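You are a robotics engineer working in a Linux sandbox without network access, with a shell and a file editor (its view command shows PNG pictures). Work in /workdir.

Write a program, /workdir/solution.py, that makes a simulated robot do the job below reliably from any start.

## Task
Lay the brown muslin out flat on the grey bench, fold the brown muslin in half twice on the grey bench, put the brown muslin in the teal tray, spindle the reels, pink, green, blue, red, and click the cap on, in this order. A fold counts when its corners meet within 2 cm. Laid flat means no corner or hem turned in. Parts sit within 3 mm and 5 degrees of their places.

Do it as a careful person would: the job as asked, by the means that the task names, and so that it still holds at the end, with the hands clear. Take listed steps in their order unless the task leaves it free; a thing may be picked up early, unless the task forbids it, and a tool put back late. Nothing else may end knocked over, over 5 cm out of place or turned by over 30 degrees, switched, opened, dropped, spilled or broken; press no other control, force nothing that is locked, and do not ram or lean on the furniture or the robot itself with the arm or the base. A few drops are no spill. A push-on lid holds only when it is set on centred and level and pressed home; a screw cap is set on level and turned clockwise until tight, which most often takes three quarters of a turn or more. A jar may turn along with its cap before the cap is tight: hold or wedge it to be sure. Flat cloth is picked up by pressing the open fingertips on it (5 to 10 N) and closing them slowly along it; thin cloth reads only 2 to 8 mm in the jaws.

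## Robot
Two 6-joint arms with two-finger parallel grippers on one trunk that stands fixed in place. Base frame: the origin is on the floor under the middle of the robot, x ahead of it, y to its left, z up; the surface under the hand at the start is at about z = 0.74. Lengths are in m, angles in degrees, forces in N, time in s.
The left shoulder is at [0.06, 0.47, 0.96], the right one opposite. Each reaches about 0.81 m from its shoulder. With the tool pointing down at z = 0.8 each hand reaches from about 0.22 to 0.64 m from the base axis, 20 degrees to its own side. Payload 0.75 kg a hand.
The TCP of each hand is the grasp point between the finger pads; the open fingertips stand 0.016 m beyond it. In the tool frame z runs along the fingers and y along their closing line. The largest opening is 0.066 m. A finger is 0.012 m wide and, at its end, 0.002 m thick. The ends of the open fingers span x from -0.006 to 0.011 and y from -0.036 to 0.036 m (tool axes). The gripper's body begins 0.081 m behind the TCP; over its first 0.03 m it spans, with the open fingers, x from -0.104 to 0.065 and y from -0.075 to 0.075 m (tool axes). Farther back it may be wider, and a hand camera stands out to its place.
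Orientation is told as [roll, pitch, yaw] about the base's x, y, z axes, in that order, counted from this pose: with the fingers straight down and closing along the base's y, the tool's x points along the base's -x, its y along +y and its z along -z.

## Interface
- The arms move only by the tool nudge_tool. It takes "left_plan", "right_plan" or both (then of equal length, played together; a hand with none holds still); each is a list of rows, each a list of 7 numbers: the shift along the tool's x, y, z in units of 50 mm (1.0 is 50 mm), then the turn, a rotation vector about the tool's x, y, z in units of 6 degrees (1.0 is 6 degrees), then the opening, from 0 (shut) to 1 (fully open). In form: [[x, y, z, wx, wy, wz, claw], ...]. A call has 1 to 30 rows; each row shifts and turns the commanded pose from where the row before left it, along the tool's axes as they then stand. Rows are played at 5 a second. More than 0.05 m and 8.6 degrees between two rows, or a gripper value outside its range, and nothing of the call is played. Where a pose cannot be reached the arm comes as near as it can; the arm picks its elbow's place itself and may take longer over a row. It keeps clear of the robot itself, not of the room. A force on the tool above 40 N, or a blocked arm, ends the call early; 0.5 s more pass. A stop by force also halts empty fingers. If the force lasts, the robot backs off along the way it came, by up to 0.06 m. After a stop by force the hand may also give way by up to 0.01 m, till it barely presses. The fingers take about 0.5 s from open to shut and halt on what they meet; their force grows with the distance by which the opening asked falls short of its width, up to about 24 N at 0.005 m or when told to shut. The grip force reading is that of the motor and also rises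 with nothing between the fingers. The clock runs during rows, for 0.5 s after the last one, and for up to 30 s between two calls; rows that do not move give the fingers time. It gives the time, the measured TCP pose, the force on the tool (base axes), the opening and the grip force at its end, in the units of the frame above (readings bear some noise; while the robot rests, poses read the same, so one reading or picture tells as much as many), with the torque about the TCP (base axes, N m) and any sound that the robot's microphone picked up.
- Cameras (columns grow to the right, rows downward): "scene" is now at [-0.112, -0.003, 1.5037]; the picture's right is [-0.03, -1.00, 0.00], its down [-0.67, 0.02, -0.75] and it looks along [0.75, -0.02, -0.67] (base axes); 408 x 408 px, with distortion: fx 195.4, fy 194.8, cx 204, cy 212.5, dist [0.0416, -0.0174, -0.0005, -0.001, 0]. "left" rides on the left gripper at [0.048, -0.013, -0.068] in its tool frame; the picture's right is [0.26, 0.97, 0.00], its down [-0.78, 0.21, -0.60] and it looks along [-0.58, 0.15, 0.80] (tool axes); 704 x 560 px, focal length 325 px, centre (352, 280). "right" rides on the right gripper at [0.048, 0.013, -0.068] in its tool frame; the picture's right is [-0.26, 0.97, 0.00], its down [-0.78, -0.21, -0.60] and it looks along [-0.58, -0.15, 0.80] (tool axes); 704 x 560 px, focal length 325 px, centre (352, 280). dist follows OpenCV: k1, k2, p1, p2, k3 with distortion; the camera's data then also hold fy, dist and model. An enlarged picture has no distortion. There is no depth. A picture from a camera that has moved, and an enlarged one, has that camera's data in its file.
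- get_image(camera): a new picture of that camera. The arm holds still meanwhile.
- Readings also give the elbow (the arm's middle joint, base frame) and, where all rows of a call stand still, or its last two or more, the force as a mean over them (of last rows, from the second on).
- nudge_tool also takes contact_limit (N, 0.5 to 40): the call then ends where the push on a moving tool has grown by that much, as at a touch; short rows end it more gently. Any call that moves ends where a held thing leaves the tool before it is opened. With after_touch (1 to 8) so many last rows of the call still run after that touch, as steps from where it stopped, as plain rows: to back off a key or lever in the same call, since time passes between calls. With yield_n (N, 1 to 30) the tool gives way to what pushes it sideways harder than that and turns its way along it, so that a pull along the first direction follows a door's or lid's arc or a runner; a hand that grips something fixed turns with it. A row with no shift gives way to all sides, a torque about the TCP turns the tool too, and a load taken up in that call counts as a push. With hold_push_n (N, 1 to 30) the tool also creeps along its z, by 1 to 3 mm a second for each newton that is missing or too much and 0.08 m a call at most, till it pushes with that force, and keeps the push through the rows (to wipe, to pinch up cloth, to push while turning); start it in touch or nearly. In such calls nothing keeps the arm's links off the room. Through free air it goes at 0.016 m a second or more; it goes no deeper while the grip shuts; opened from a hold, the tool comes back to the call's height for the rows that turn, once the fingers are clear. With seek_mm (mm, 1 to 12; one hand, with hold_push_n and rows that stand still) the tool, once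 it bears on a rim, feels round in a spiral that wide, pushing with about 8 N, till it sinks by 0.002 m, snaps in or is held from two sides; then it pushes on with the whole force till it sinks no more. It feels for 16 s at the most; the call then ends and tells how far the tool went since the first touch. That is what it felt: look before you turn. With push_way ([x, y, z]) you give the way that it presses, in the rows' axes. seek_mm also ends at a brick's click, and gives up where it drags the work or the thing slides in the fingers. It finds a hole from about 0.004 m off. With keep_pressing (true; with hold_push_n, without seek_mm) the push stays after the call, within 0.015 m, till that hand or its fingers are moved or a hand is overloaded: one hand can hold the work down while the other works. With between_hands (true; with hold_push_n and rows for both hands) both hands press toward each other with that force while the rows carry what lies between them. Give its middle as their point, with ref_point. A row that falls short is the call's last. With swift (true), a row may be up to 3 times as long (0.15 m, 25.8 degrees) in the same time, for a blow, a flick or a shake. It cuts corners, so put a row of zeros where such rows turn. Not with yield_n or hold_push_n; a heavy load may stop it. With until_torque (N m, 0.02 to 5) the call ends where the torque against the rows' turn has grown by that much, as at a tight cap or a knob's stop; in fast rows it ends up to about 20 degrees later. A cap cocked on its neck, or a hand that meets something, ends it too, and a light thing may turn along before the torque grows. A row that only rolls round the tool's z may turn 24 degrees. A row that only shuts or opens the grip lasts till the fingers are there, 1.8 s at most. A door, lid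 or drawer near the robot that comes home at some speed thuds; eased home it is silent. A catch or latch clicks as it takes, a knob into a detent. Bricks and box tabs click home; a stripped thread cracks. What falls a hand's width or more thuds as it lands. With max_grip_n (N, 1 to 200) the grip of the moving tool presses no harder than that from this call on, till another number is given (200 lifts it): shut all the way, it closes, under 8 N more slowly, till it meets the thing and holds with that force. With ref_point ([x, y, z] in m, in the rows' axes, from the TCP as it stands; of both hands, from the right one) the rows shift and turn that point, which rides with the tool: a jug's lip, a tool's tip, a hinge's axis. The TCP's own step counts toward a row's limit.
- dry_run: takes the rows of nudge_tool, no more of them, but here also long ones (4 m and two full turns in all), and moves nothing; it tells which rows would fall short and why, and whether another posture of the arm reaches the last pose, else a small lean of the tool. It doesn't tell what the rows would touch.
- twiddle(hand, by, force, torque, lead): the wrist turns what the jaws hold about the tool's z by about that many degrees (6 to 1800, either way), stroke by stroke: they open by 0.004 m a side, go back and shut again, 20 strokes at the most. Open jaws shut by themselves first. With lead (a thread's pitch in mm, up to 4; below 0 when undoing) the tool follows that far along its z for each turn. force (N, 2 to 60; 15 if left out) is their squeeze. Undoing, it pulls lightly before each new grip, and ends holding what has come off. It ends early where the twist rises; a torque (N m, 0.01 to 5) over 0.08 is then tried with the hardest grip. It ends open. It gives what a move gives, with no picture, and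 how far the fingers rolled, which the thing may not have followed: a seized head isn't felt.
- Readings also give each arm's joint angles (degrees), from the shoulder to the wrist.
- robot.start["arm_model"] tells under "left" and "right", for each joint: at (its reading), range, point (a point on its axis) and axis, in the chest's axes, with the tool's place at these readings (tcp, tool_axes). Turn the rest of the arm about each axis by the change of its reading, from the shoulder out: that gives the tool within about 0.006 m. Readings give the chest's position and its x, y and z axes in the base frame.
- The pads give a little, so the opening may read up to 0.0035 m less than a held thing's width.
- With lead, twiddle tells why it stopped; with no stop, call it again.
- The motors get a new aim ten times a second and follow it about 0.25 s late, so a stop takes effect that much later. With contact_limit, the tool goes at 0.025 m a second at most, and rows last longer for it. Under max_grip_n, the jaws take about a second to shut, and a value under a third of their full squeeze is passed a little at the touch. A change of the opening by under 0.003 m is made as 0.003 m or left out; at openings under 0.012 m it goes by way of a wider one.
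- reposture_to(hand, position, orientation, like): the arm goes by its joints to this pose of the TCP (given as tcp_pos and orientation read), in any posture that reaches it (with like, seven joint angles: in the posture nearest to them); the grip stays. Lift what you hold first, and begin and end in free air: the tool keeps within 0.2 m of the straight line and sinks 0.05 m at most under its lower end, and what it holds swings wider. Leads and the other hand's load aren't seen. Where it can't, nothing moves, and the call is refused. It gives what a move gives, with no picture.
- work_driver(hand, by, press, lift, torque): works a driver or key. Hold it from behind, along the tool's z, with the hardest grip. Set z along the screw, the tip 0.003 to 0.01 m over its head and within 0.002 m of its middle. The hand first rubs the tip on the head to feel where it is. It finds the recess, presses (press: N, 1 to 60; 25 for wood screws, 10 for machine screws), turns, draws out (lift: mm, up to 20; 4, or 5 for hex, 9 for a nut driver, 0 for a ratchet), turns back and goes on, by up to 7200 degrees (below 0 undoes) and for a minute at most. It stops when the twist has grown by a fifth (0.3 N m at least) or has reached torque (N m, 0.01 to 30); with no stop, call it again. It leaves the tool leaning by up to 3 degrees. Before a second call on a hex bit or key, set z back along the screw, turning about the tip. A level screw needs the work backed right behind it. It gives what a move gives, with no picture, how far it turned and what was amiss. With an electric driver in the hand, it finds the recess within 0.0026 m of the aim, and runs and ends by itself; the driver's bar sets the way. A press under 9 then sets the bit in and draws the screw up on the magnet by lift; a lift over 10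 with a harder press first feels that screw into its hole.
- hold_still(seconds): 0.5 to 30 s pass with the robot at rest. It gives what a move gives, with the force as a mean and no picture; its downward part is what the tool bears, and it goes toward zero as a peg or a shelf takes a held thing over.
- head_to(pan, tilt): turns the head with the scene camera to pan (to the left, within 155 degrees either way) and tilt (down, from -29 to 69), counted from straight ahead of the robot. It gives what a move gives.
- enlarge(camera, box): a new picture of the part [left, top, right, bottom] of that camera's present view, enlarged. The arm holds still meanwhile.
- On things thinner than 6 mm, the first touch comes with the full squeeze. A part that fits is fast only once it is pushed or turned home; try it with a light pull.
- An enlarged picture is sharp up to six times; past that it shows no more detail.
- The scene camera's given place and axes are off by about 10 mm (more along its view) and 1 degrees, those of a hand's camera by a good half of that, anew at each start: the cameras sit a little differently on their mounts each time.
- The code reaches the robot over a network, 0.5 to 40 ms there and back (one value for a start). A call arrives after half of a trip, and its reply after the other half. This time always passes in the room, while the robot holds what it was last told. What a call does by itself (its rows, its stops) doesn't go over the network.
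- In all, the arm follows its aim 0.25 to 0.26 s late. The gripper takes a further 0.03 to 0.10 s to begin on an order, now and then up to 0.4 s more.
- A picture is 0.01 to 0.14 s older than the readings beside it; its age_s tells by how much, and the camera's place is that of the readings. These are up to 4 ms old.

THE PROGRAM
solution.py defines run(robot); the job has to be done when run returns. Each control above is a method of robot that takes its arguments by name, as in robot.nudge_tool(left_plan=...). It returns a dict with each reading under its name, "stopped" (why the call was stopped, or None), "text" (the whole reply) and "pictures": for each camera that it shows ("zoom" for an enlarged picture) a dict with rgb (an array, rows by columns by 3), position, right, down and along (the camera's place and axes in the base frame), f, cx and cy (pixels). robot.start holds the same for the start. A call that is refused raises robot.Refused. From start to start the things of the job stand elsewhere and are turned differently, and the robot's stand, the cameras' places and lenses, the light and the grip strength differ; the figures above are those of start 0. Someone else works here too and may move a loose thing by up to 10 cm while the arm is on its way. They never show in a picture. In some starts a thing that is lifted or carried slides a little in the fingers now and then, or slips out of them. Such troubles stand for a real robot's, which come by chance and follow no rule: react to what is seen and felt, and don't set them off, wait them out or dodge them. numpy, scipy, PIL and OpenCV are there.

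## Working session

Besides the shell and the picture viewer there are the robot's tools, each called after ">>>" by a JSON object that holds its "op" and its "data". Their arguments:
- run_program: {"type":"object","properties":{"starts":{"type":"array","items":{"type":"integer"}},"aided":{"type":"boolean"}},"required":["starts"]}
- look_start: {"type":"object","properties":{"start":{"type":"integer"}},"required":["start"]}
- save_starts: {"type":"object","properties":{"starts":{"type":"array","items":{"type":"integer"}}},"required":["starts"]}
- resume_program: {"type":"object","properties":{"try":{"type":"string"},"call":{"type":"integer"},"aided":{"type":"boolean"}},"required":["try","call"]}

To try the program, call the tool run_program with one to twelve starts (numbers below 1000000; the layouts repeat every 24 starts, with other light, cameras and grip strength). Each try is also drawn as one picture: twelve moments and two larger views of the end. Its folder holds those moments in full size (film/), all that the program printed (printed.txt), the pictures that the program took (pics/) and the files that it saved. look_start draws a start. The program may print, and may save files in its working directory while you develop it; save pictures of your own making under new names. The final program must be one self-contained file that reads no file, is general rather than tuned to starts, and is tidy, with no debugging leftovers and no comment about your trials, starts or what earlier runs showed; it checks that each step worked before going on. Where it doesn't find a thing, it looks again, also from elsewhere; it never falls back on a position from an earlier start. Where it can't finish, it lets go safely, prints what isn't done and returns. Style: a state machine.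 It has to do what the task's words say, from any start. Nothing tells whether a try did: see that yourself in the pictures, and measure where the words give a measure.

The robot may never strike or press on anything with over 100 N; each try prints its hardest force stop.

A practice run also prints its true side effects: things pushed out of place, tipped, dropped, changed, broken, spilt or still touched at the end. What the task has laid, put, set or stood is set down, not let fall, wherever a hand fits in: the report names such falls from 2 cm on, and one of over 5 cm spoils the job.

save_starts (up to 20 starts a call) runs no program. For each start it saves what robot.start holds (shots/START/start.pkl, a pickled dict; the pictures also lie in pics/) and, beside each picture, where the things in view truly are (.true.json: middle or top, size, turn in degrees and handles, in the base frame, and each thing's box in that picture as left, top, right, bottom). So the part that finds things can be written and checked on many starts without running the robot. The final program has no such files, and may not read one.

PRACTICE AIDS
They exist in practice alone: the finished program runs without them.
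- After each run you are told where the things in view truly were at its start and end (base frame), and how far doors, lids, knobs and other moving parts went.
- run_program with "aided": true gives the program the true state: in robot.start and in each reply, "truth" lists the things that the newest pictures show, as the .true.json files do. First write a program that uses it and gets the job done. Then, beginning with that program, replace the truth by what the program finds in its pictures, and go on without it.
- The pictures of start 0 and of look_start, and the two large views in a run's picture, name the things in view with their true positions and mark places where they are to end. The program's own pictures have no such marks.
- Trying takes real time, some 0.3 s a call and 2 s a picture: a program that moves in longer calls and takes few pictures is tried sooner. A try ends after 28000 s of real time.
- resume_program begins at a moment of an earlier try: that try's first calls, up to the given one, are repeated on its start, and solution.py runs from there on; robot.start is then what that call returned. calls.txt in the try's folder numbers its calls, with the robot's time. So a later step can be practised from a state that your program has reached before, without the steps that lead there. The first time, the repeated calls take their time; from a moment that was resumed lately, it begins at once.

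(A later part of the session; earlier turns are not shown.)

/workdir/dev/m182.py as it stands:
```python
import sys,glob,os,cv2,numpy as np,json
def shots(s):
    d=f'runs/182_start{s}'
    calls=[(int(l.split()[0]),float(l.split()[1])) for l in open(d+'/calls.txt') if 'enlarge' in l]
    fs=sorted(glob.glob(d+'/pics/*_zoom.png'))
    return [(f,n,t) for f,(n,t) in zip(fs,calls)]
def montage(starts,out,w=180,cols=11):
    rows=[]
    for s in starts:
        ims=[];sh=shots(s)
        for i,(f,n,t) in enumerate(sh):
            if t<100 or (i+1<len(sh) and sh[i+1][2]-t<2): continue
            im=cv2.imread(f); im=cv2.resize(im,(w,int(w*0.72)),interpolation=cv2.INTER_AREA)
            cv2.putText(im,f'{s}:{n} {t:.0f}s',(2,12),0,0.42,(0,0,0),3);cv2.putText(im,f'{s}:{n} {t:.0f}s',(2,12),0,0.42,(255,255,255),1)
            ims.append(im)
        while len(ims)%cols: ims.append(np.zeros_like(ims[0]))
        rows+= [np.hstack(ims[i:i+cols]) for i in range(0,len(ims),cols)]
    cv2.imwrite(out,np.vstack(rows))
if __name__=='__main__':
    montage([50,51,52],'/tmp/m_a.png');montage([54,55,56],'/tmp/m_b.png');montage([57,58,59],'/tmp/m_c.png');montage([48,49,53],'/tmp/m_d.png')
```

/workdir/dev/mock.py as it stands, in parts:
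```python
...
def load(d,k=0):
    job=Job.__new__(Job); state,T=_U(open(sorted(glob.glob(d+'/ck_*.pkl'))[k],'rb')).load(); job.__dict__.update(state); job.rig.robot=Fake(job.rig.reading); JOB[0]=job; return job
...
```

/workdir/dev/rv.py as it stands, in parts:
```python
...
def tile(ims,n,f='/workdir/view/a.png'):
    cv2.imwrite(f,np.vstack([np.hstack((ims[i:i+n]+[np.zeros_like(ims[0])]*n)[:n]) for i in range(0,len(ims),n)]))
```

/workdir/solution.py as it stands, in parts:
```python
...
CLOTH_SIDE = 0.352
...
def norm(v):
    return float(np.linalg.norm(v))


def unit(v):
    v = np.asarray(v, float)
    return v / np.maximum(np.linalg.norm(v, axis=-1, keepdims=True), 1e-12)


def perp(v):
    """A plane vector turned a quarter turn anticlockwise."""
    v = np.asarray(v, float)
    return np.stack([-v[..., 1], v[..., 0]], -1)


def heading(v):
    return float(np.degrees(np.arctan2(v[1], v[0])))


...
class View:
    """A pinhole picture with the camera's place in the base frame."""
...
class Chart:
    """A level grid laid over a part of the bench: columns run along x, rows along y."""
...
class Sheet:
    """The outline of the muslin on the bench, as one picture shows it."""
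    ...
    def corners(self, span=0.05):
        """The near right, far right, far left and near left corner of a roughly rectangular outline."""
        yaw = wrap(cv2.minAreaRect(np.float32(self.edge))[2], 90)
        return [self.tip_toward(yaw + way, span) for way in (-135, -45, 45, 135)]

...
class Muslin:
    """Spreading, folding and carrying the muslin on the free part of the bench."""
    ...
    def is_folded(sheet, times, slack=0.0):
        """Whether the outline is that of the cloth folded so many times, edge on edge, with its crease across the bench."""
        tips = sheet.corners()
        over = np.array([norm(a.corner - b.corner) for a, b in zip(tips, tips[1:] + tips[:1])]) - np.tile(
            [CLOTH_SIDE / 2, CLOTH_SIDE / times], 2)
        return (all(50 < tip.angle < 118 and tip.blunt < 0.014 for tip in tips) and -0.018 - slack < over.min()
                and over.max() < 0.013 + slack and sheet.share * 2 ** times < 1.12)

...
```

View /tmp/m_a.png

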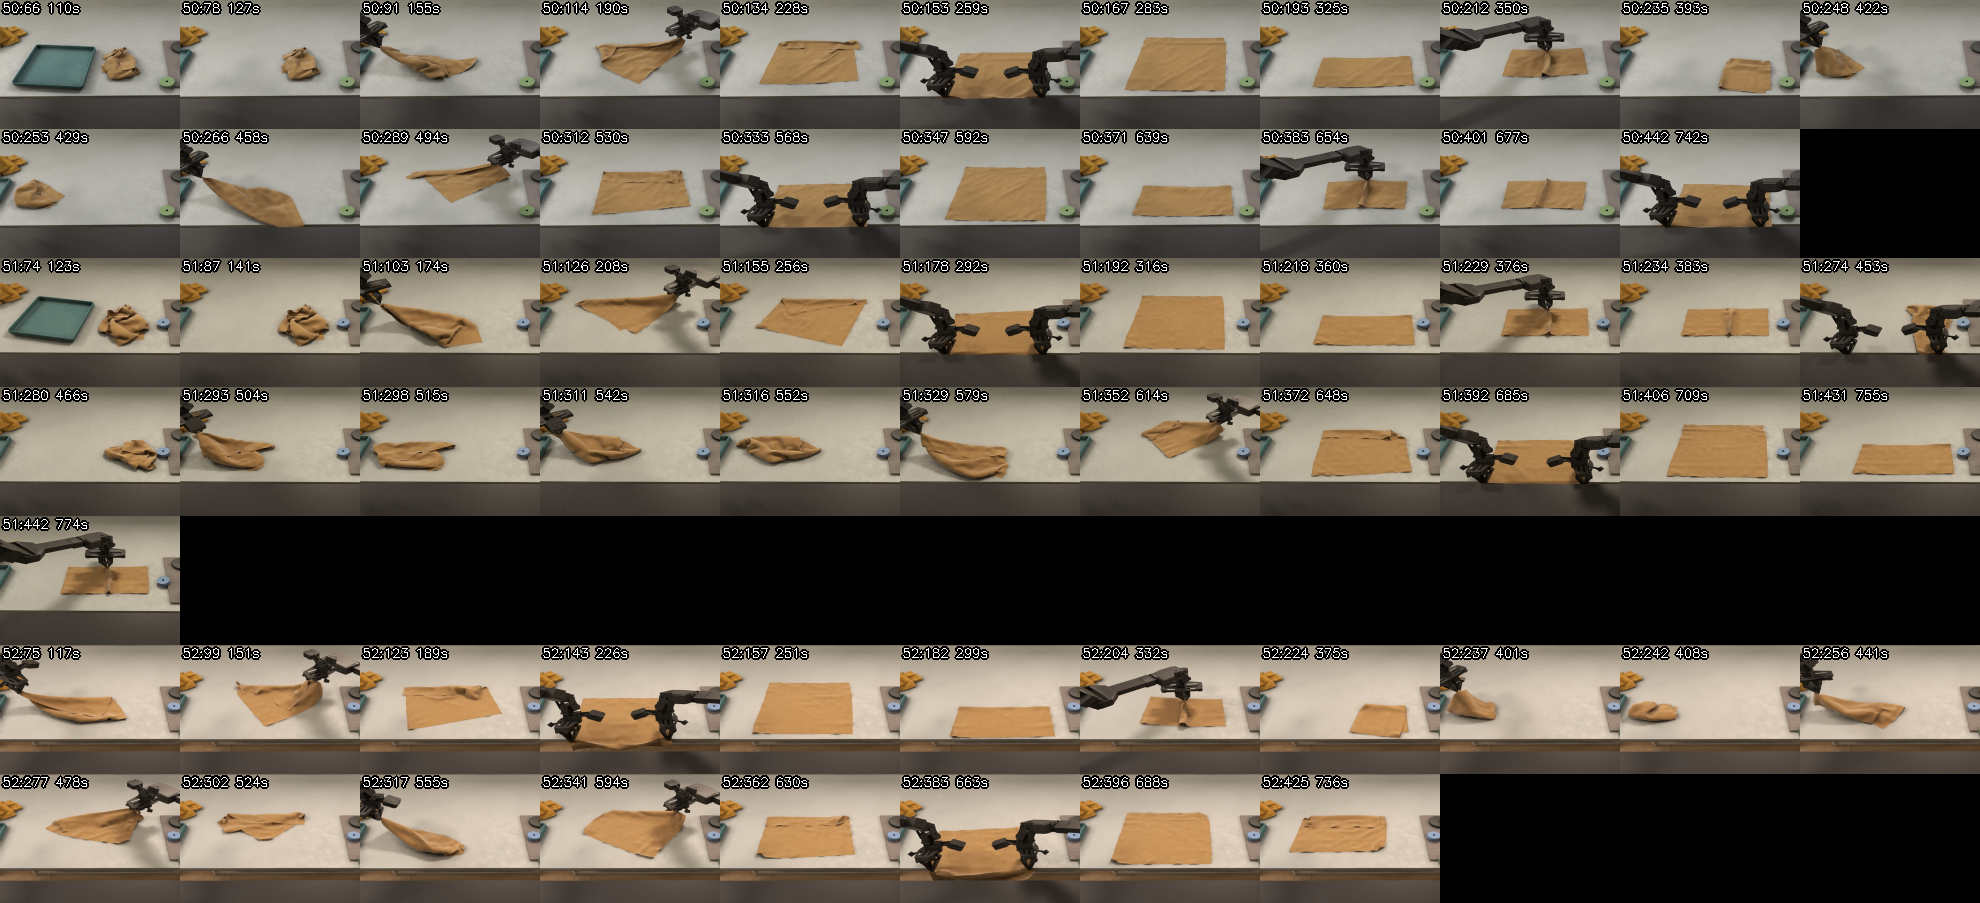

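View /tmp/m_b.png

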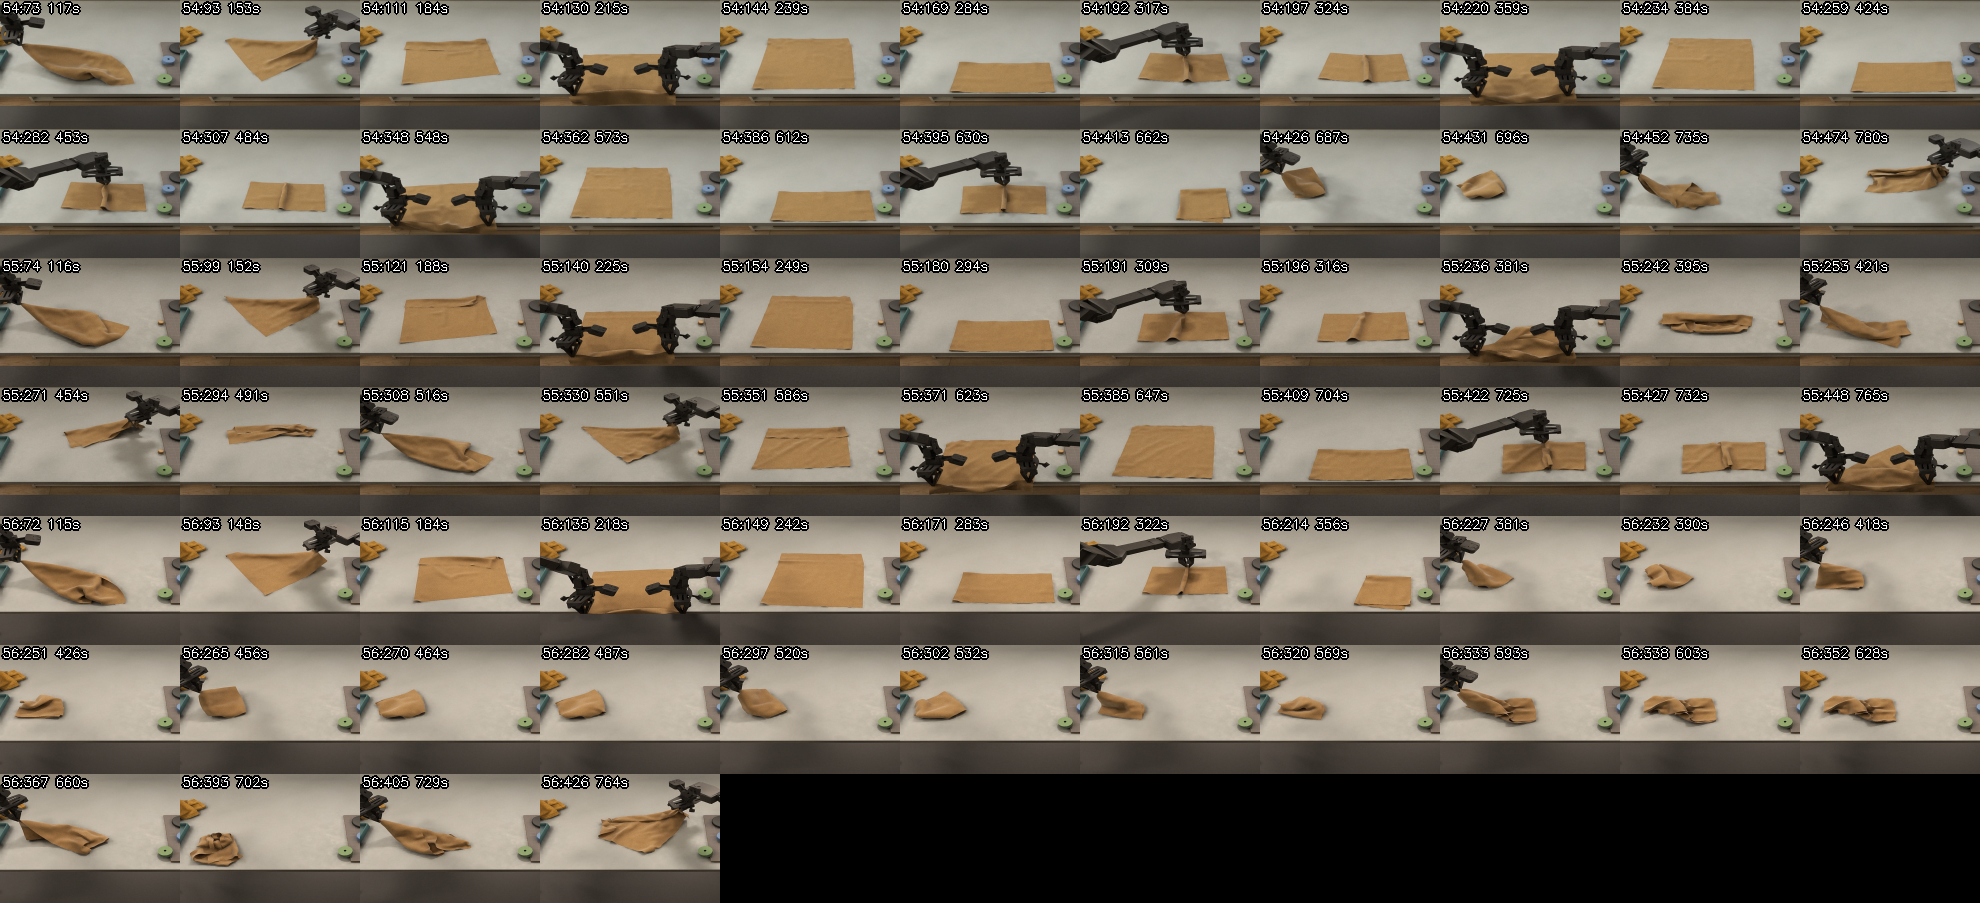

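View /tmp/m_c.png

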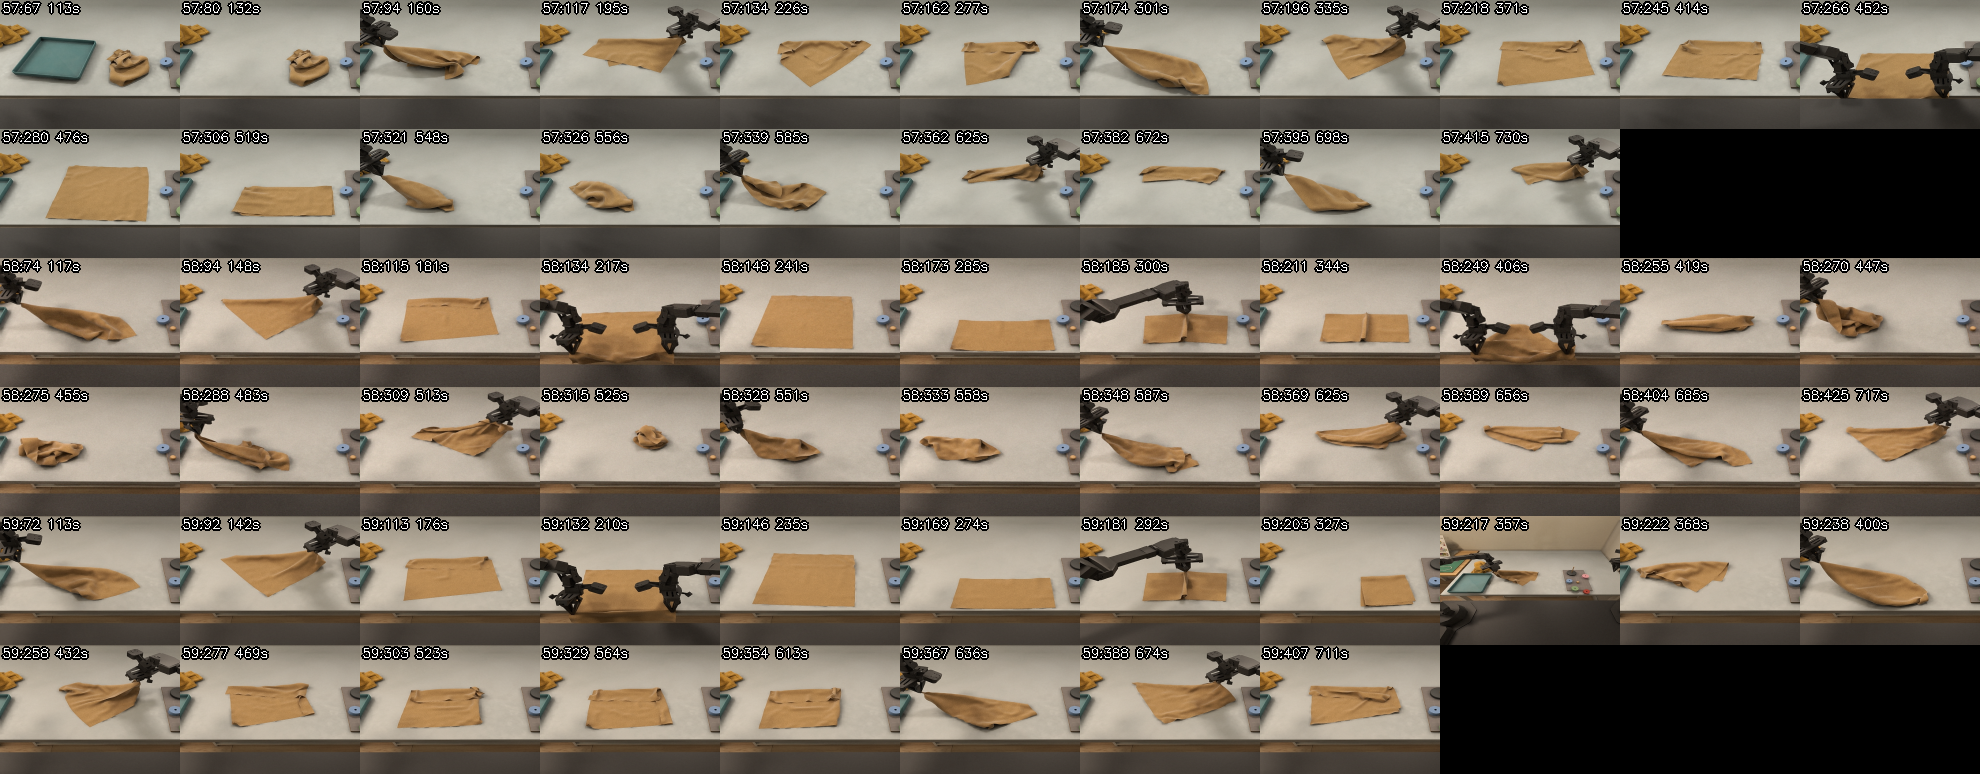

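View /tmp/m_d.png

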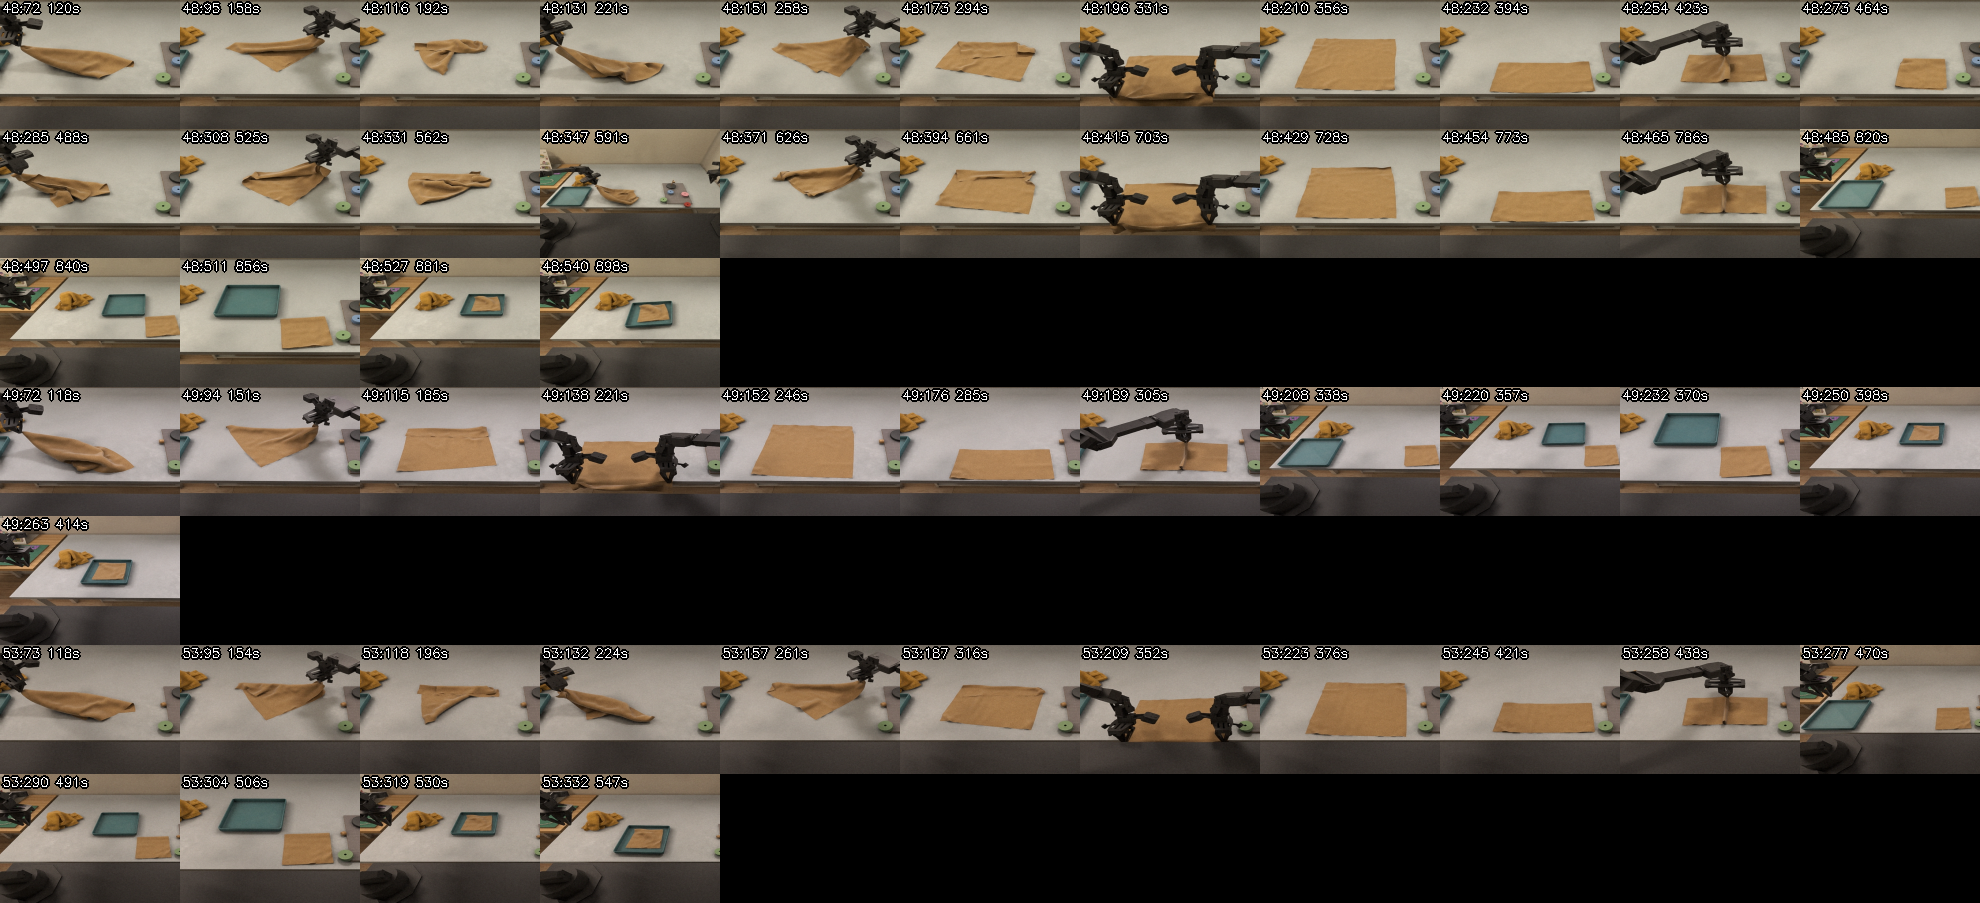

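```bash
cd /workdir && export OMP_NUM_THREADS=1 && cat dev/mock.py | head -40; grep -n "class View" -A42 solution.py | head -90; grep -n "^class Sheet" -A135 solution.py
```

```text
# kinematic stand-in for smoke tests: python dev/mock.py after a debug build
import os,sys,glob
os.makedirs('/tmp/mock_start0',exist_ok=True); os.chdir('/tmp/mock_start0')
exec(open('/workdir/solution.py').read())
_LOG[0]=sys.stdout
def save(*a): pass
def checkpoint(*a): pass
def snap(*a): pass
def peek(*a): pass
class Fake:
    class Refused(Exception): pass
    def __init__(s,reading): s.r=dict(reading); s.width={'left':0.002,'right':0.002}
    def nudge_tool(s,left_plan=None,right_plan=None,**k):
        for h,plan in (('left',left_plan),('right',right_plan)):
            if plan is None: continue
            p,a=read_pose(s.r,h)
            for row in plan:
                row=np.array(row); assert norm(row[:3])<=1.0001 and norm(row[3:6])*6<=8.6 and 0<=row[6]<=1,row
                p=p+a@row[:3]*0.05; a=a@turn(np.radians(row[3:6]*6)); s.r['time_s']=round(s.r['time_s']+0.2,1)
            s.r[h+'_tcp_pos']=p; s.r[h+'_orientation']=Rotation.from_matrix(a@FINGERS_DOWN.T).as_euler('xyz',degrees=True); s.r[h+'_opening']=max(row[6]*0.066,s.width[h])
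        s.r['stopped']=None; s.r['text']=''; return dict(s.r)
def load(d,k=0):
    job=Job.__new__(Job); state,T=_U(open(sorted(glob.glob(d+'/ck_*.pkl'))[k],'rb')).load(); job.__dict__.update(state); job.rig.robot=Fake(job.rig.reading); JOB[0]=job; return job
def view(f):
    D,T=pickle.load(open(f,'rb')); v=View.__new__(View); v.__dict__=D; return v
118:class View:
119-    """A pinhole picture with the camera's place in the base frame."""
120-
121-    def __init__(self, picture):
122-        self.rgb = picture["rgb"]
123-        self.place = np.array(picture["position"], float)
124-        u, _, vt = np.linalg.svd(np.array([picture["right"], picture["down"], picture["along"]], float).T)
125-        self.axes = u @ vt
126-        self.focal = np.array([picture["f"], picture.get("fy", picture["f"])], float)
127-        self.centre = np.array([picture["cx"], picture["cy"]], float) - 0.5
128-        self.size = np.array(self.rgb.shape[1::-1])
129-        self.grey = None        # the colour of the bench to this camera
130-
131-    def moved(self, place, axes):
132-        view = copy.copy(self)
133-        view.place, view.axes = place, axes
134-        return view
135-
136-    def depth(self, points):
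137-        return (np.asarray(points) - self.place) @ self.axes[:, 2]
138-
139-    def project(self, points):
140-        local = (np.asarray(points, float) - self.place) @ self.axes
141-        return local[..., :2] / np.maximum(local[..., 2:], 1e-3) * self.focal + self.centre
142-
143-    def sees(self, points, margin=2):
144-        uv = self.project(points)
145-        return (self.depth(points) > 0.02) & np.all((uv >= margin) & (uv <= self.size - 1 - margin), -1)
146-
147-    def ray(self, uv):
148-        return unit(at_height((np.asarray(uv, float) - self.centre) / self.focal, 1.0) @ self.axes.T)
149-
150-    def on_plane(self, uv, point, normal):
151-        ray = self.ray(uv)
152-        return self.place + ray * ((np.asarray(point) - self.place) @ normal / (ray @ normal))[..., None]
153-
154-    def on_level(self, uv, z):
155-        return self.on_plane(uv, UP * z, UP)
156-
157-
158-def triangulate(views, pixels):
159-    """The point nearest to the rays through the pixels, and its largest distance from them."""
160-    across = [np.eye(3) - np.outer(v.ray(uv), v.ray(uv)) for v, uv in zip(views, pixels)]
722:class Sheet:
723-    """The outline of the muslin on the bench, as one picture shows it."""
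724-
725-    STEP = 0.002
726-
727-    def __init__(self, view, chart, near, least, floor=0.0):
728-        self.view, self.chart = view, chart
729-        hsv = chart.draw(view, hsv_of(view.rgb, view.grey), BENCH_Z + floor + 0.002)
730-        parts = blobs(closed(opened(colour_mask(hsv, "brown"), 1), 2), least / chart.cell ** 2)
731-        parts = [part for part in parts if np.median(hsv[..., 1][part[0] > 0]) < 0.64]
732-        if not parts:
733-            raise Trouble("the muslin is not in sight")
734-        mask = min(parts, key=lambda part: norm(chart.to_bench(part[2]) - near[:2]) / np.sqrt(part[1]))[0]
735-        self.mask = filled(mask, outline(mask))
736-        self.share = self.mask.sum() * (chart.cell / CLOTH_SIDE) ** 2
737-        self.middle = chart.to_bench(np.argwhere(self.mask).mean(0)[::-1])
738-        self.depth = cv2.distanceTransform(np.pad(self.mask, 1), cv2.DIST_L2, 5) * chart.cell
739-        edge = chart.to_bench(outline(self.mask)[::-1])
740-        edge = sum(np.roll(edge, k, 0) for k in (-1, 0, 1)) / 3
741-        run = np.r_[0, np.cumsum(np.linalg.norm(np.diff(edge, axis=0), axis=1))]
742-        self.edge = np.stack([np.interp(np.arange(0, run[-1], self.STEP), run, edge[:, k]) for k in (0, 1)], -1)
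743-
744-    def inside(self, points):
745-        """How far inside the outline the points lie; 0 outside."""
746-        return sample(self.depth, self.chart.to_cells(points).reshape(len(points), -1, 2) + 1).reshape(points.shape[:-1])
747-
748-    def arc(self, first, last):
749-        """The outline between two of its points, anticlockwise."""
750-        return self.edge[np.arange(first, first + (last - first) % len(self.edge) + 1) % len(self.edge)]
751-
752-    def beside(self, index, run):
753-        """The point of the outline that far anticlockwise from one of its points."""
754-        return self.edge[(index + round(run / self.STEP)) % len(self.edge)]
755-
756-    def tip_at(self, index, span=0.05):
757-        """The shape of the outline round one of its points; blunt is how far it falls short of a sharp corner."""
758-        count = round(span / self.STEP)
759-        sides = self.arc(index + count // 5, index + count), self.arc(index - count, index - count // 5)[::-1]
760-        lines = [fit_line(side) for side in sides]
761-        corner = meeting_point(*lines)
762-        crooked = max(np.abs((side - point) @ perp(way)).max() for side, (point, way) in zip(sides, lines))
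763-        inward = unit(perp(lines[0][1] - lines[1][1]))
764-        return Tip(index, self.edge[index], inward, (heading(lines[1][1]) - heading(lines[0][1])) % 360, crooked,
765-                   np.linalg.norm(self.edge - corner, axis=1).min() * (self.inside(corner[None])[0] == 0), corner)
766-
767-    def tip_toward(self, degrees, span=0.05):
768-        return self.tip_at(int(np.argmax(self.edge @ toward(degrees))), span)
769-
770-    def tips(self, span=0.04):
771-        """The places where the outline juts out."""
772-        count = round(span / self.STEP)
773-        ahead, behind = (unit(np.roll(self.edge, k, 0) - self.edge) for k in (-count, count))
774-        angles = np.degrees(np.arctan2(np.sum(perp(ahead) * behind, 1), np.sum(ahead * behind, 1))) % 360
775-        sharpest = np.min([np.roll(angles, k) for k in range(-count // 2, count // 2 + 1)], 0)
776-        return [self.tip_at(i, 1.25 * span) for i in np.nonzero((angles < 145) & (angles <= sharpest))[0]]
777-
778-    def corners(self, span=0.05):
779-        """The near right, far right, far left and near left corner of a roughly rectangular outline."""
780-        yaw = wrap(cv2.minAreaRect(np.float32(self.edge))[2], 90)
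781-        return [self.tip_toward(yaw + way, span) for way in (-135, -45, 45, 135)]
782-
783-    def edge_shift(self, point, inward, least, most):
784-        """How far an edge lies from that point, judged by its parts from least to most to both sides of it."""
785-        aside, depth = np.abs((self.edge - point) @ perp(inward)), (self.edge - point) @ inward
786-        near = (aside >= least) & (aside < most) & (np.abs(depth) < 0.025)
787-        if near.sum() * self.STEP < most - least:
788-            raise Trouble("the muslin's edge is not where it was seen")
789-        return np.percentile(depth[near], 70) * inward
790-
791-    def pinch_spot(self, target, yaw, opening, margin=0.005):
792-        """The spot nearest to the target where both open fingertips stand on the cloth, or None."""
793-        spots = target + np.stack(np.meshgrid(*[np.arange(-0.08, 0.08, 0.002)] * 2), -1).reshape(-1, 2)
794-        pads = [a * FINGERTIP_HALF_WIDTH * toward(yaw) + b * (opening / 2 + 0.001) * perp(toward(yaw))
795-                for a in (1, -1) for b in (1, 0, -1)]
796-        spots = spots[np.min([self.inside(spots + pad) for pad in pads], 0) >= margin]
797-        return spots[np.argmin(np.linalg.norm(spots - target, axis=1))] if len(spots) else None
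798-
799-    def straddle_spot(self, tip, yaw, opening, bite):
800-        """The spot where the open fingertips stand on the bench with a tip between them, or None.
801-
802-        bite is how far a square corner would stick out beyond the fingers."""
803-        inward = toward(yaw) * np.sign(toward(yaw) @ tip.inward)
804-        along, across = np.arange(-0.012, 0.05, 0.001), np.arange(-0.042, 0.042, 0.001)
805-        cloth = self.inside(tip.point + along[:, None, None] * inward + across[:, None] * perp(inward)) > self.chart.cell / 2
806-        row = int(np.searchsorted(np.cumsum(cloth.sum(1)) * 1e-6, bite ** 2))
807-        if not 12 < row < 46:
808-            return None
809-        taken, band = across[cloth[row]], across[cloth[row - 6:row + 7].any(0)]
810-        spare = (opening - np.ptp(band)) / 2 - 0.003
811-        if spare < 0:
812-            return None
813-        middle = (band[0] + band[-1]) / 2
814-        return tip.point + along[row] * inward + np.clip(taken.mean(), middle - spare / 2, middle + spare / 2) * perp(inward)
815-
816-
817-def corner_doubt(tip):
818-    """Near 0 for a tip that looks like a square corner lying flat."""
819-    return min(abs(tip.angle - 90) / 25, 2.0) + min(tip.crooked / 0.004, 1.5) + min(tip.blunt / 0.008, 1.5)
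820-
821-
822-# ---------------------------------------------------------------- finding the true poses of arms and cameras
823-
824-# Where each hand looks from: the thing, the fingertips' place from it, the yaw and the lean.
825-SURVEY_VIEWS = {
826-    "right": (("reels", -0.04, -0.04, 0.2, 10, 0), ("reels", 0.03, -0.08, 0.2, 55, 5), ("reels", 0.1, -0.02, 0.2, 100, 0),
827-              ("reels", -0.03, 0.02, 0.16, -10, 0), ("reels", -0.07, 0.13, 0.2, -50, 5), ("reels", 0.06, 0.16, 0.17, -70, 5),
828-              ("reels", 0.0, 0.25, 0.2, -75, 15), ("tray", -0.08, -0.22, 0.2, 60, 15), ("reels", -0.05, 0.08, 0.27, 0, 20)),
829-    "left": (("tray", -0.1, 0.15, 0.2, -45, 5), ("tray", 0.04, 0.19, 0.18, -100, 5), ("tray", -0.12, 0.0, 0.2, 5, 0),
830-             ("tray", -0.1, -0.15, 0.17, 45, 10), ("tray", 0.03, -0.2, 0.17, 75, 0), ("reels", 0.04, 0.24, 0.17, -100, 0),
831-             ("reels", -0.08, 0.17, 0.15, -55, 5), ("reels", -0.1, 0.13, 0.18, -10, 0), ("tray", -0.06, 0.03, 0.28, -30, 25))}
832-
833-
834-def finger_edges(opening, count):
835-    """Points on the outline of both fingers in the tool frame, and the outline's directions there."""
836-    points, tangents = [], []
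837-    for side in (1, -1):
838-        for (a, b), (first, last) in zip(FINGER_EDGES, ((0.12, 0.7), (0.3, 0.7), (0.15, 1.0))):
839-            line = a + np.linspace(first, last, count)[:, None] * (b - a) + [0, opening / 2, 0]
840-            points.append(line * [1, side, 1])
841-            tangents.append(np.tile(unit(b - a) * [1, side, 1], (count, 1)))
842-    return np.concatenate(points), np.concatenate(tangents)
843-
844-
845-class Survey:
846-    """Fits the errors of both arms and all cameras to pictures of the reels, the board and the bench's edges."""
847-
848-    def __init__(self, rig):
849-        self.rig = rig
850-        self.shots = []
851-        self.fingers = {}
852-        self.holes = {}
853-        self.board = None       # x, y, yaw
854-        self.tray = None        # x, y, yaw
855-        self.bench = None       # front and right edge as distances from the origin, and yaw
856-
857-    def take_pictures(self):
```

```bash
cd /workdir && export OMP_NUM_THREADS=1 && python - <<'EOF'
import sys; sys.path.insert(0,'dev')
from m182 import *
want=[(50,235),(52,224),(54,413),(56,214),(59,203),(48,273),(51,229),(51,442),(54,192),(55,191),(55,422),(57,306),(50,383),(54,282),(58,185),(49,189),(53,258),(48,465)]
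ims=[]
for s,n in want:
    f=[x[0] for x in shots(s) if x[1]==n][0]
    im=cv2.imread(f); h,w=im.shape[:2]
    c=im[int(h*.33):int(h*.82),int(w*.3):int(w*.97)]
    c=cv2.resize(c,(480,280),interpolation=cv2.INTER_CUBIC)
    cv2.putText(c,f'{s}:{n}',(4,18),0,0.6,(0,0,0),2)
    ims.append(c)
while len(ims)%4: ims.append(ims[0]*0)
cv2.imwrite('/tmp/m_e.png',np.vstack([np.hstack(ims[i:i+4]) for i in range(0,len(ims),4)]))
print(h,w)
EOF
```

```text
408 408
```

View /tmp/m_e.png

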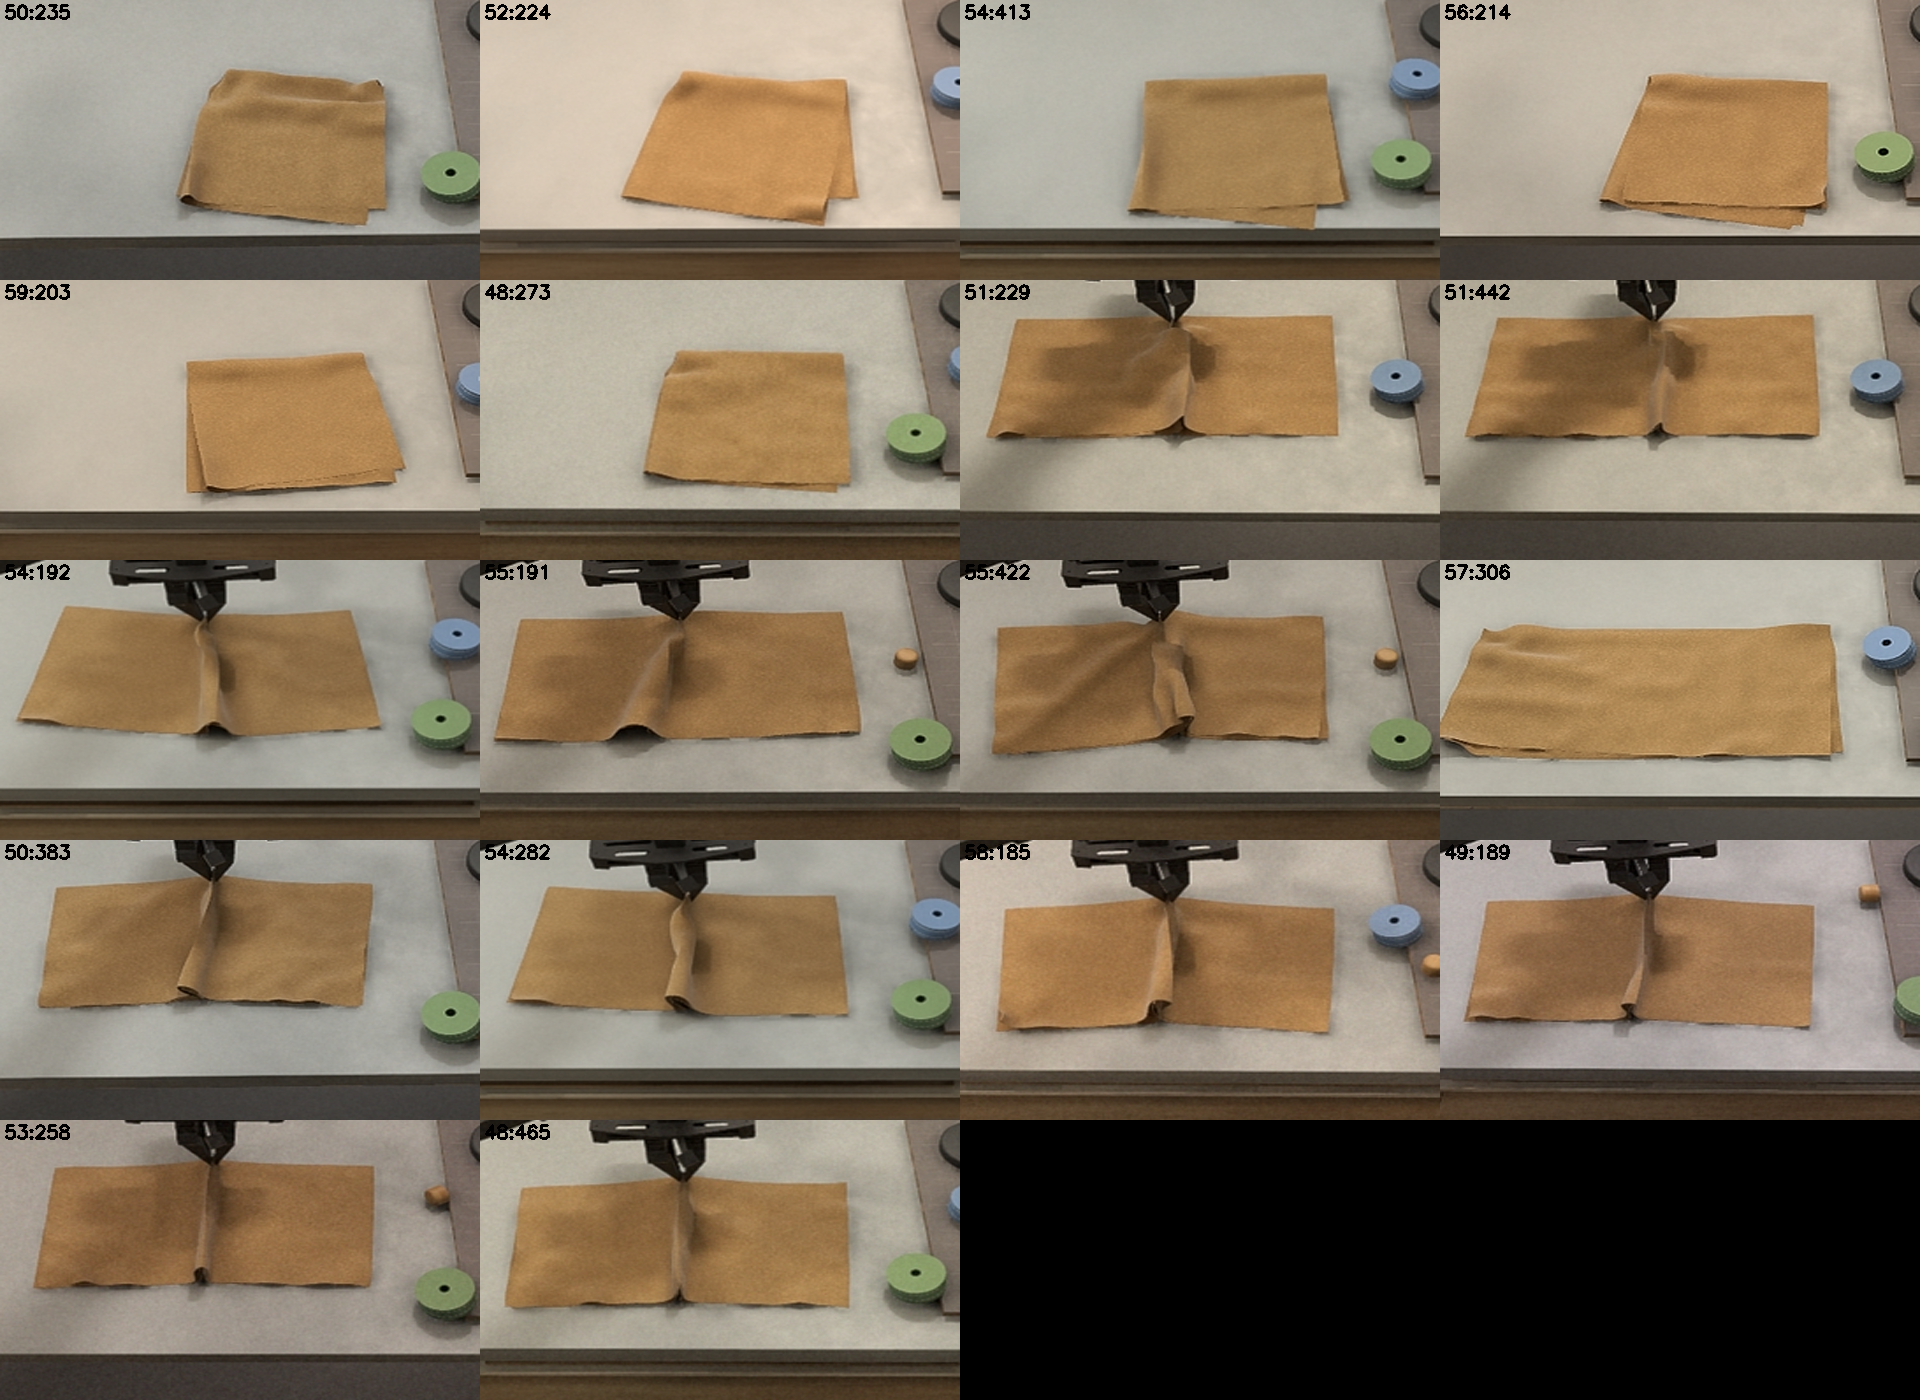

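```bash
cd /workdir && export OMP_NUM_THREADS=1 && grep -n "#D" src/g_muslin.py | sed -n 1,60p | cut -c1-230 | grep -i -n "pleat\|crease\|square\|layers\|opening"; sed -n '/def scene_view/,/^    def /p' src/b_rig.py; sed -n '/^def hsv_of/,/^def /p' src/c_vision.py; for r in 176 177 178 180 181; do for d in runs/${r}_start*; do [ -f $d/log.txt ] && echo "$d: $(grep -i 'pleat\|layers\|square' $d/log.txt | cut -c1-150 | head -6 | tr '\n' '|')"; done; done | cut -c1-620 | tail -42
```

```text
19:569:        log('  pleat', f3(CLOTH_SIDE - norm(near_left - near_right)), f3((middle - hems) @ perp(along)))  #D
21:593:            log('  pleat shut', st(rig, "right")); save(f'g{rig.ncall:03d}', rig.look("right"))  #D
24:620:        peek(self.rig, 'lifted', PAIRS[1]); log('  lifted w', self.rig.opening('left'), self.rig.opening('right'), f3(self.rig.tip('left') - self.rig.tip('right'))); save(f'g{self.rig.ncall:03d}', self.rig.look('right'))  #D
    def scene_view(self, points, margin=0.0):
        return self.enlarge("scene", self.scene, points, margin)
def hsv_of(rgb, grey):
    return cv2.cvtColor(cv2.GaussianBlur(rgb.astype(np.float32), (0, 0), 0.7) / np.float32(grey), cv2.COLOR_RGB2HSV)


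def colour_mask(hsv, name):
runs/176_start12:   pleat -0.011 -0.021|TROUBLE fold_twice no upright pleat has risen in the middle of the strip|
runs/177_start12:   pleat 0.05 -0.009|TROUBLE fold_twice no upright pleat has risen in the middle of the strip|
runs/178_start12:   pleat 0.047 -0.005|  pleat shut [369 t577.5] right tip[0.3407, 0.1014, 0.7484] lean28 F[-0.3, -1.3, 6.7] w0.0|  pleat shut [382 t588.3] right tip[0.3398, 0.0999, 0.7478] lean27 F[-0.6, -2.1, 7.4] w0.0|TROUBLE fold_twice the fingers did not catch all layers|
runs/180_start24: 
runs/180_start25: 
runs/180_start29:   pleat 0.049 -0.004|  pleat shut [240 t366.3] right tip[0.3362, 0.107, 0.7481] lean29 F[-1.0, -0.8, 4.0] w0.009|  pleat shut [248 t373.4] right tip[0.3363, 0.1115, 0.7478] lean29 F[0.3, 4.9, 8.7] w0.0026|
runs/180_start30: 
runs/180_start31:   pleat 0.044 -0.001|  pleat shut [218 t339.9] right tip[0.3551, 0.059, 0.7468] lean24 F[-1.6, -2.9, 5.3] w0.0048|
runs/180_start32:   pleat -0.001 -0.006|TROUBLE fold_twice no upright pleat has risen in the middle of the strip|
runs/180_start34: 
runs/180_start35:   pleat 0.048 0.001|  pleat shut [243 t364.5] right tip[0.3599, 0.0634, 0.7472] lean24 F[2.9, 5.0, 0.5] w0.0042|
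runs/180_start36: 
runs/180_start40: 
runs/180_start42: 
runs/180_start46: 
runs/181_start12:   pleat 0.059 -0.01|TROUBLE fold_twice no upright pleat has risen in the middle of the strip|
```

```bash
cd /workdir && export OMP_NUM_THREADS=1 && cat > dev/n182.py <<'EOF'
import sys; sys.path.insert(0,'dev'); sys.path.insert(0,'.')
from m182 import shots
from solution import *
import json
from PIL import Image
def sheet(s,n):
    f=[x[0] for x in shots(s) if x[1]==n][0]
    p=json.load(open(f[:-3]+'json')); p['rgb']=np.array(Image.open(f).convert('RGB'))
    v=View(p); h,w=v.rgb.shape[:2]
    v.grey=np.median(v.rgb[int(h*.2):int(h*.33),int(w*.3):int(w*.4)].reshape(-1,3),0)
    return Sheet(v,Chart((0.2,-0.2),(0.8,0.45),0.0015),np.array([0.42,0.08]),0.004)
for s,n in [(50,235),(52,224),(54,413),(56,214),(59,203),(48,273),(49,232),(53,304),(48,511),(57,306)]:
    sh=sheet(s,n); t=sh.corners(); k=1 if s==57 else 2
    over=np.array([norm(a.corner-b.corner) for a,b in zip(t,t[1:]+t[:1])])-np.tile([CLOTH_SIDE/2,CLOTH_SIDE/k],2)
    print(s,n,'over',np.round(over*1e3),'ang',[round(x.angle) for x in t],'blunt',[round(x.blunt*1e3) for x in t],'crook',[round(x.crooked*1e3,1) for x in t],'share',round(sh.share*2**k,3),Muslin.is_folded(sh,k))
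for s,a,b in [(48,232,254),(48,454,465),(49,176,189),(53,245,258),(59,169,181),(50,193,212),(52,182,204),(54,386,395),(56,171,192),(50,371,383),(54,259,282),(58,173,185),(51,218,229),(51,431,442),(54,169,192),(55,180,191),(55,409,422)]:
    A,B=sheet(s,a),sheet(s,b); nr,fr,fl,nl=(t.corner for t in A.corners()); al=unit((fr+fl)/2-(nr+nl)/2); r,_,_,l=(t.corner for t in B.corners())
    print(s,b,'again' if b-a>16 else '     ','len0',round(norm(nl-nr)*1e3),'takeup',round((norm(nl-nr)-norm(l-r))*1e3),'abs',round((CLOTH_SIDE-norm(l-r))*1e3),'off',round(((l+r)/2-(nl+nr)/2)@perp(al)*1e3,1),'moved',round(((l+r)/2-(nl+nr)/2)@al*1e3), 'yaw',round(heading(l-r)-heading(nl-nr),1))
EOF
python dev/n182.py
```

```text
50 235 over [  8. -20.  10. -11.] ang [118, 101, 105, 94] blunt [0, 0, 0, 7] crook [np.float64(5.5), np.float64(4.1), np.float64(2.5), np.float64(0.6)] share 1.064 False
52 224 over [ 28. -18.  13. -12.] ang [128, 84, 102, 88] blunt [0, 3, 0, 4] crook [np.float64(5.9), np.float64(0.6), np.float64(0.8), np.float64(0.4)] share 1.148 False
54 413 over [ 40.  -1.   4. -37.] ang [130, 87, 92, 92] blunt [0, 2, 3, 0] crook [np.float64(5.7), np.float64(1.1), np.float64(1.0), np.float64(0.6)] share 1.135 False
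56 214 over [ 19.  -4.   2. -14.] ang [131, 92, 94, 94] blunt [0, 0, 4, 2] crook [np.float64(5.5), np.float64(0.7), np.float64(1.0), np.float64(0.8)] share 1.112 False
59 203 over [ 9. -4.  5.  9.] ang [104, 93, 92, 93] blunt [4, 2, 0, 2] crook [np.float64(4.9), np.float64(0.9), np.float64(0.7), np.float64(0.7)] share 1.106 True
48 273 over [  9. -15.  -2.   3.] ang [94, 93, 106, 96] blunt [8, 2, 0, 3] crook [np.float64(5.0), np.float64(0.7), np.float64(1.2), np.float64(1.0)] share 1.044 True
Traceback (most recent call last):
  File "/workdir/dev/n182.py", line 13, in <module>
    sh=sheet(s,n); t=sh.corners(); k=1 if s==57 else 2
  File "/workdir/dev/n182.py", line 11, in sheet
    return Sheet(v,Chart((0.2,-0.2),(0.8,0.45),0.0015),np.array([0.42,0.08]),0.004)
  File "/workdir/solution.py", line 733, in __init__
    raise Trouble("the muslin is not in sight")
solution.Trouble: the muslin is not in sight
```

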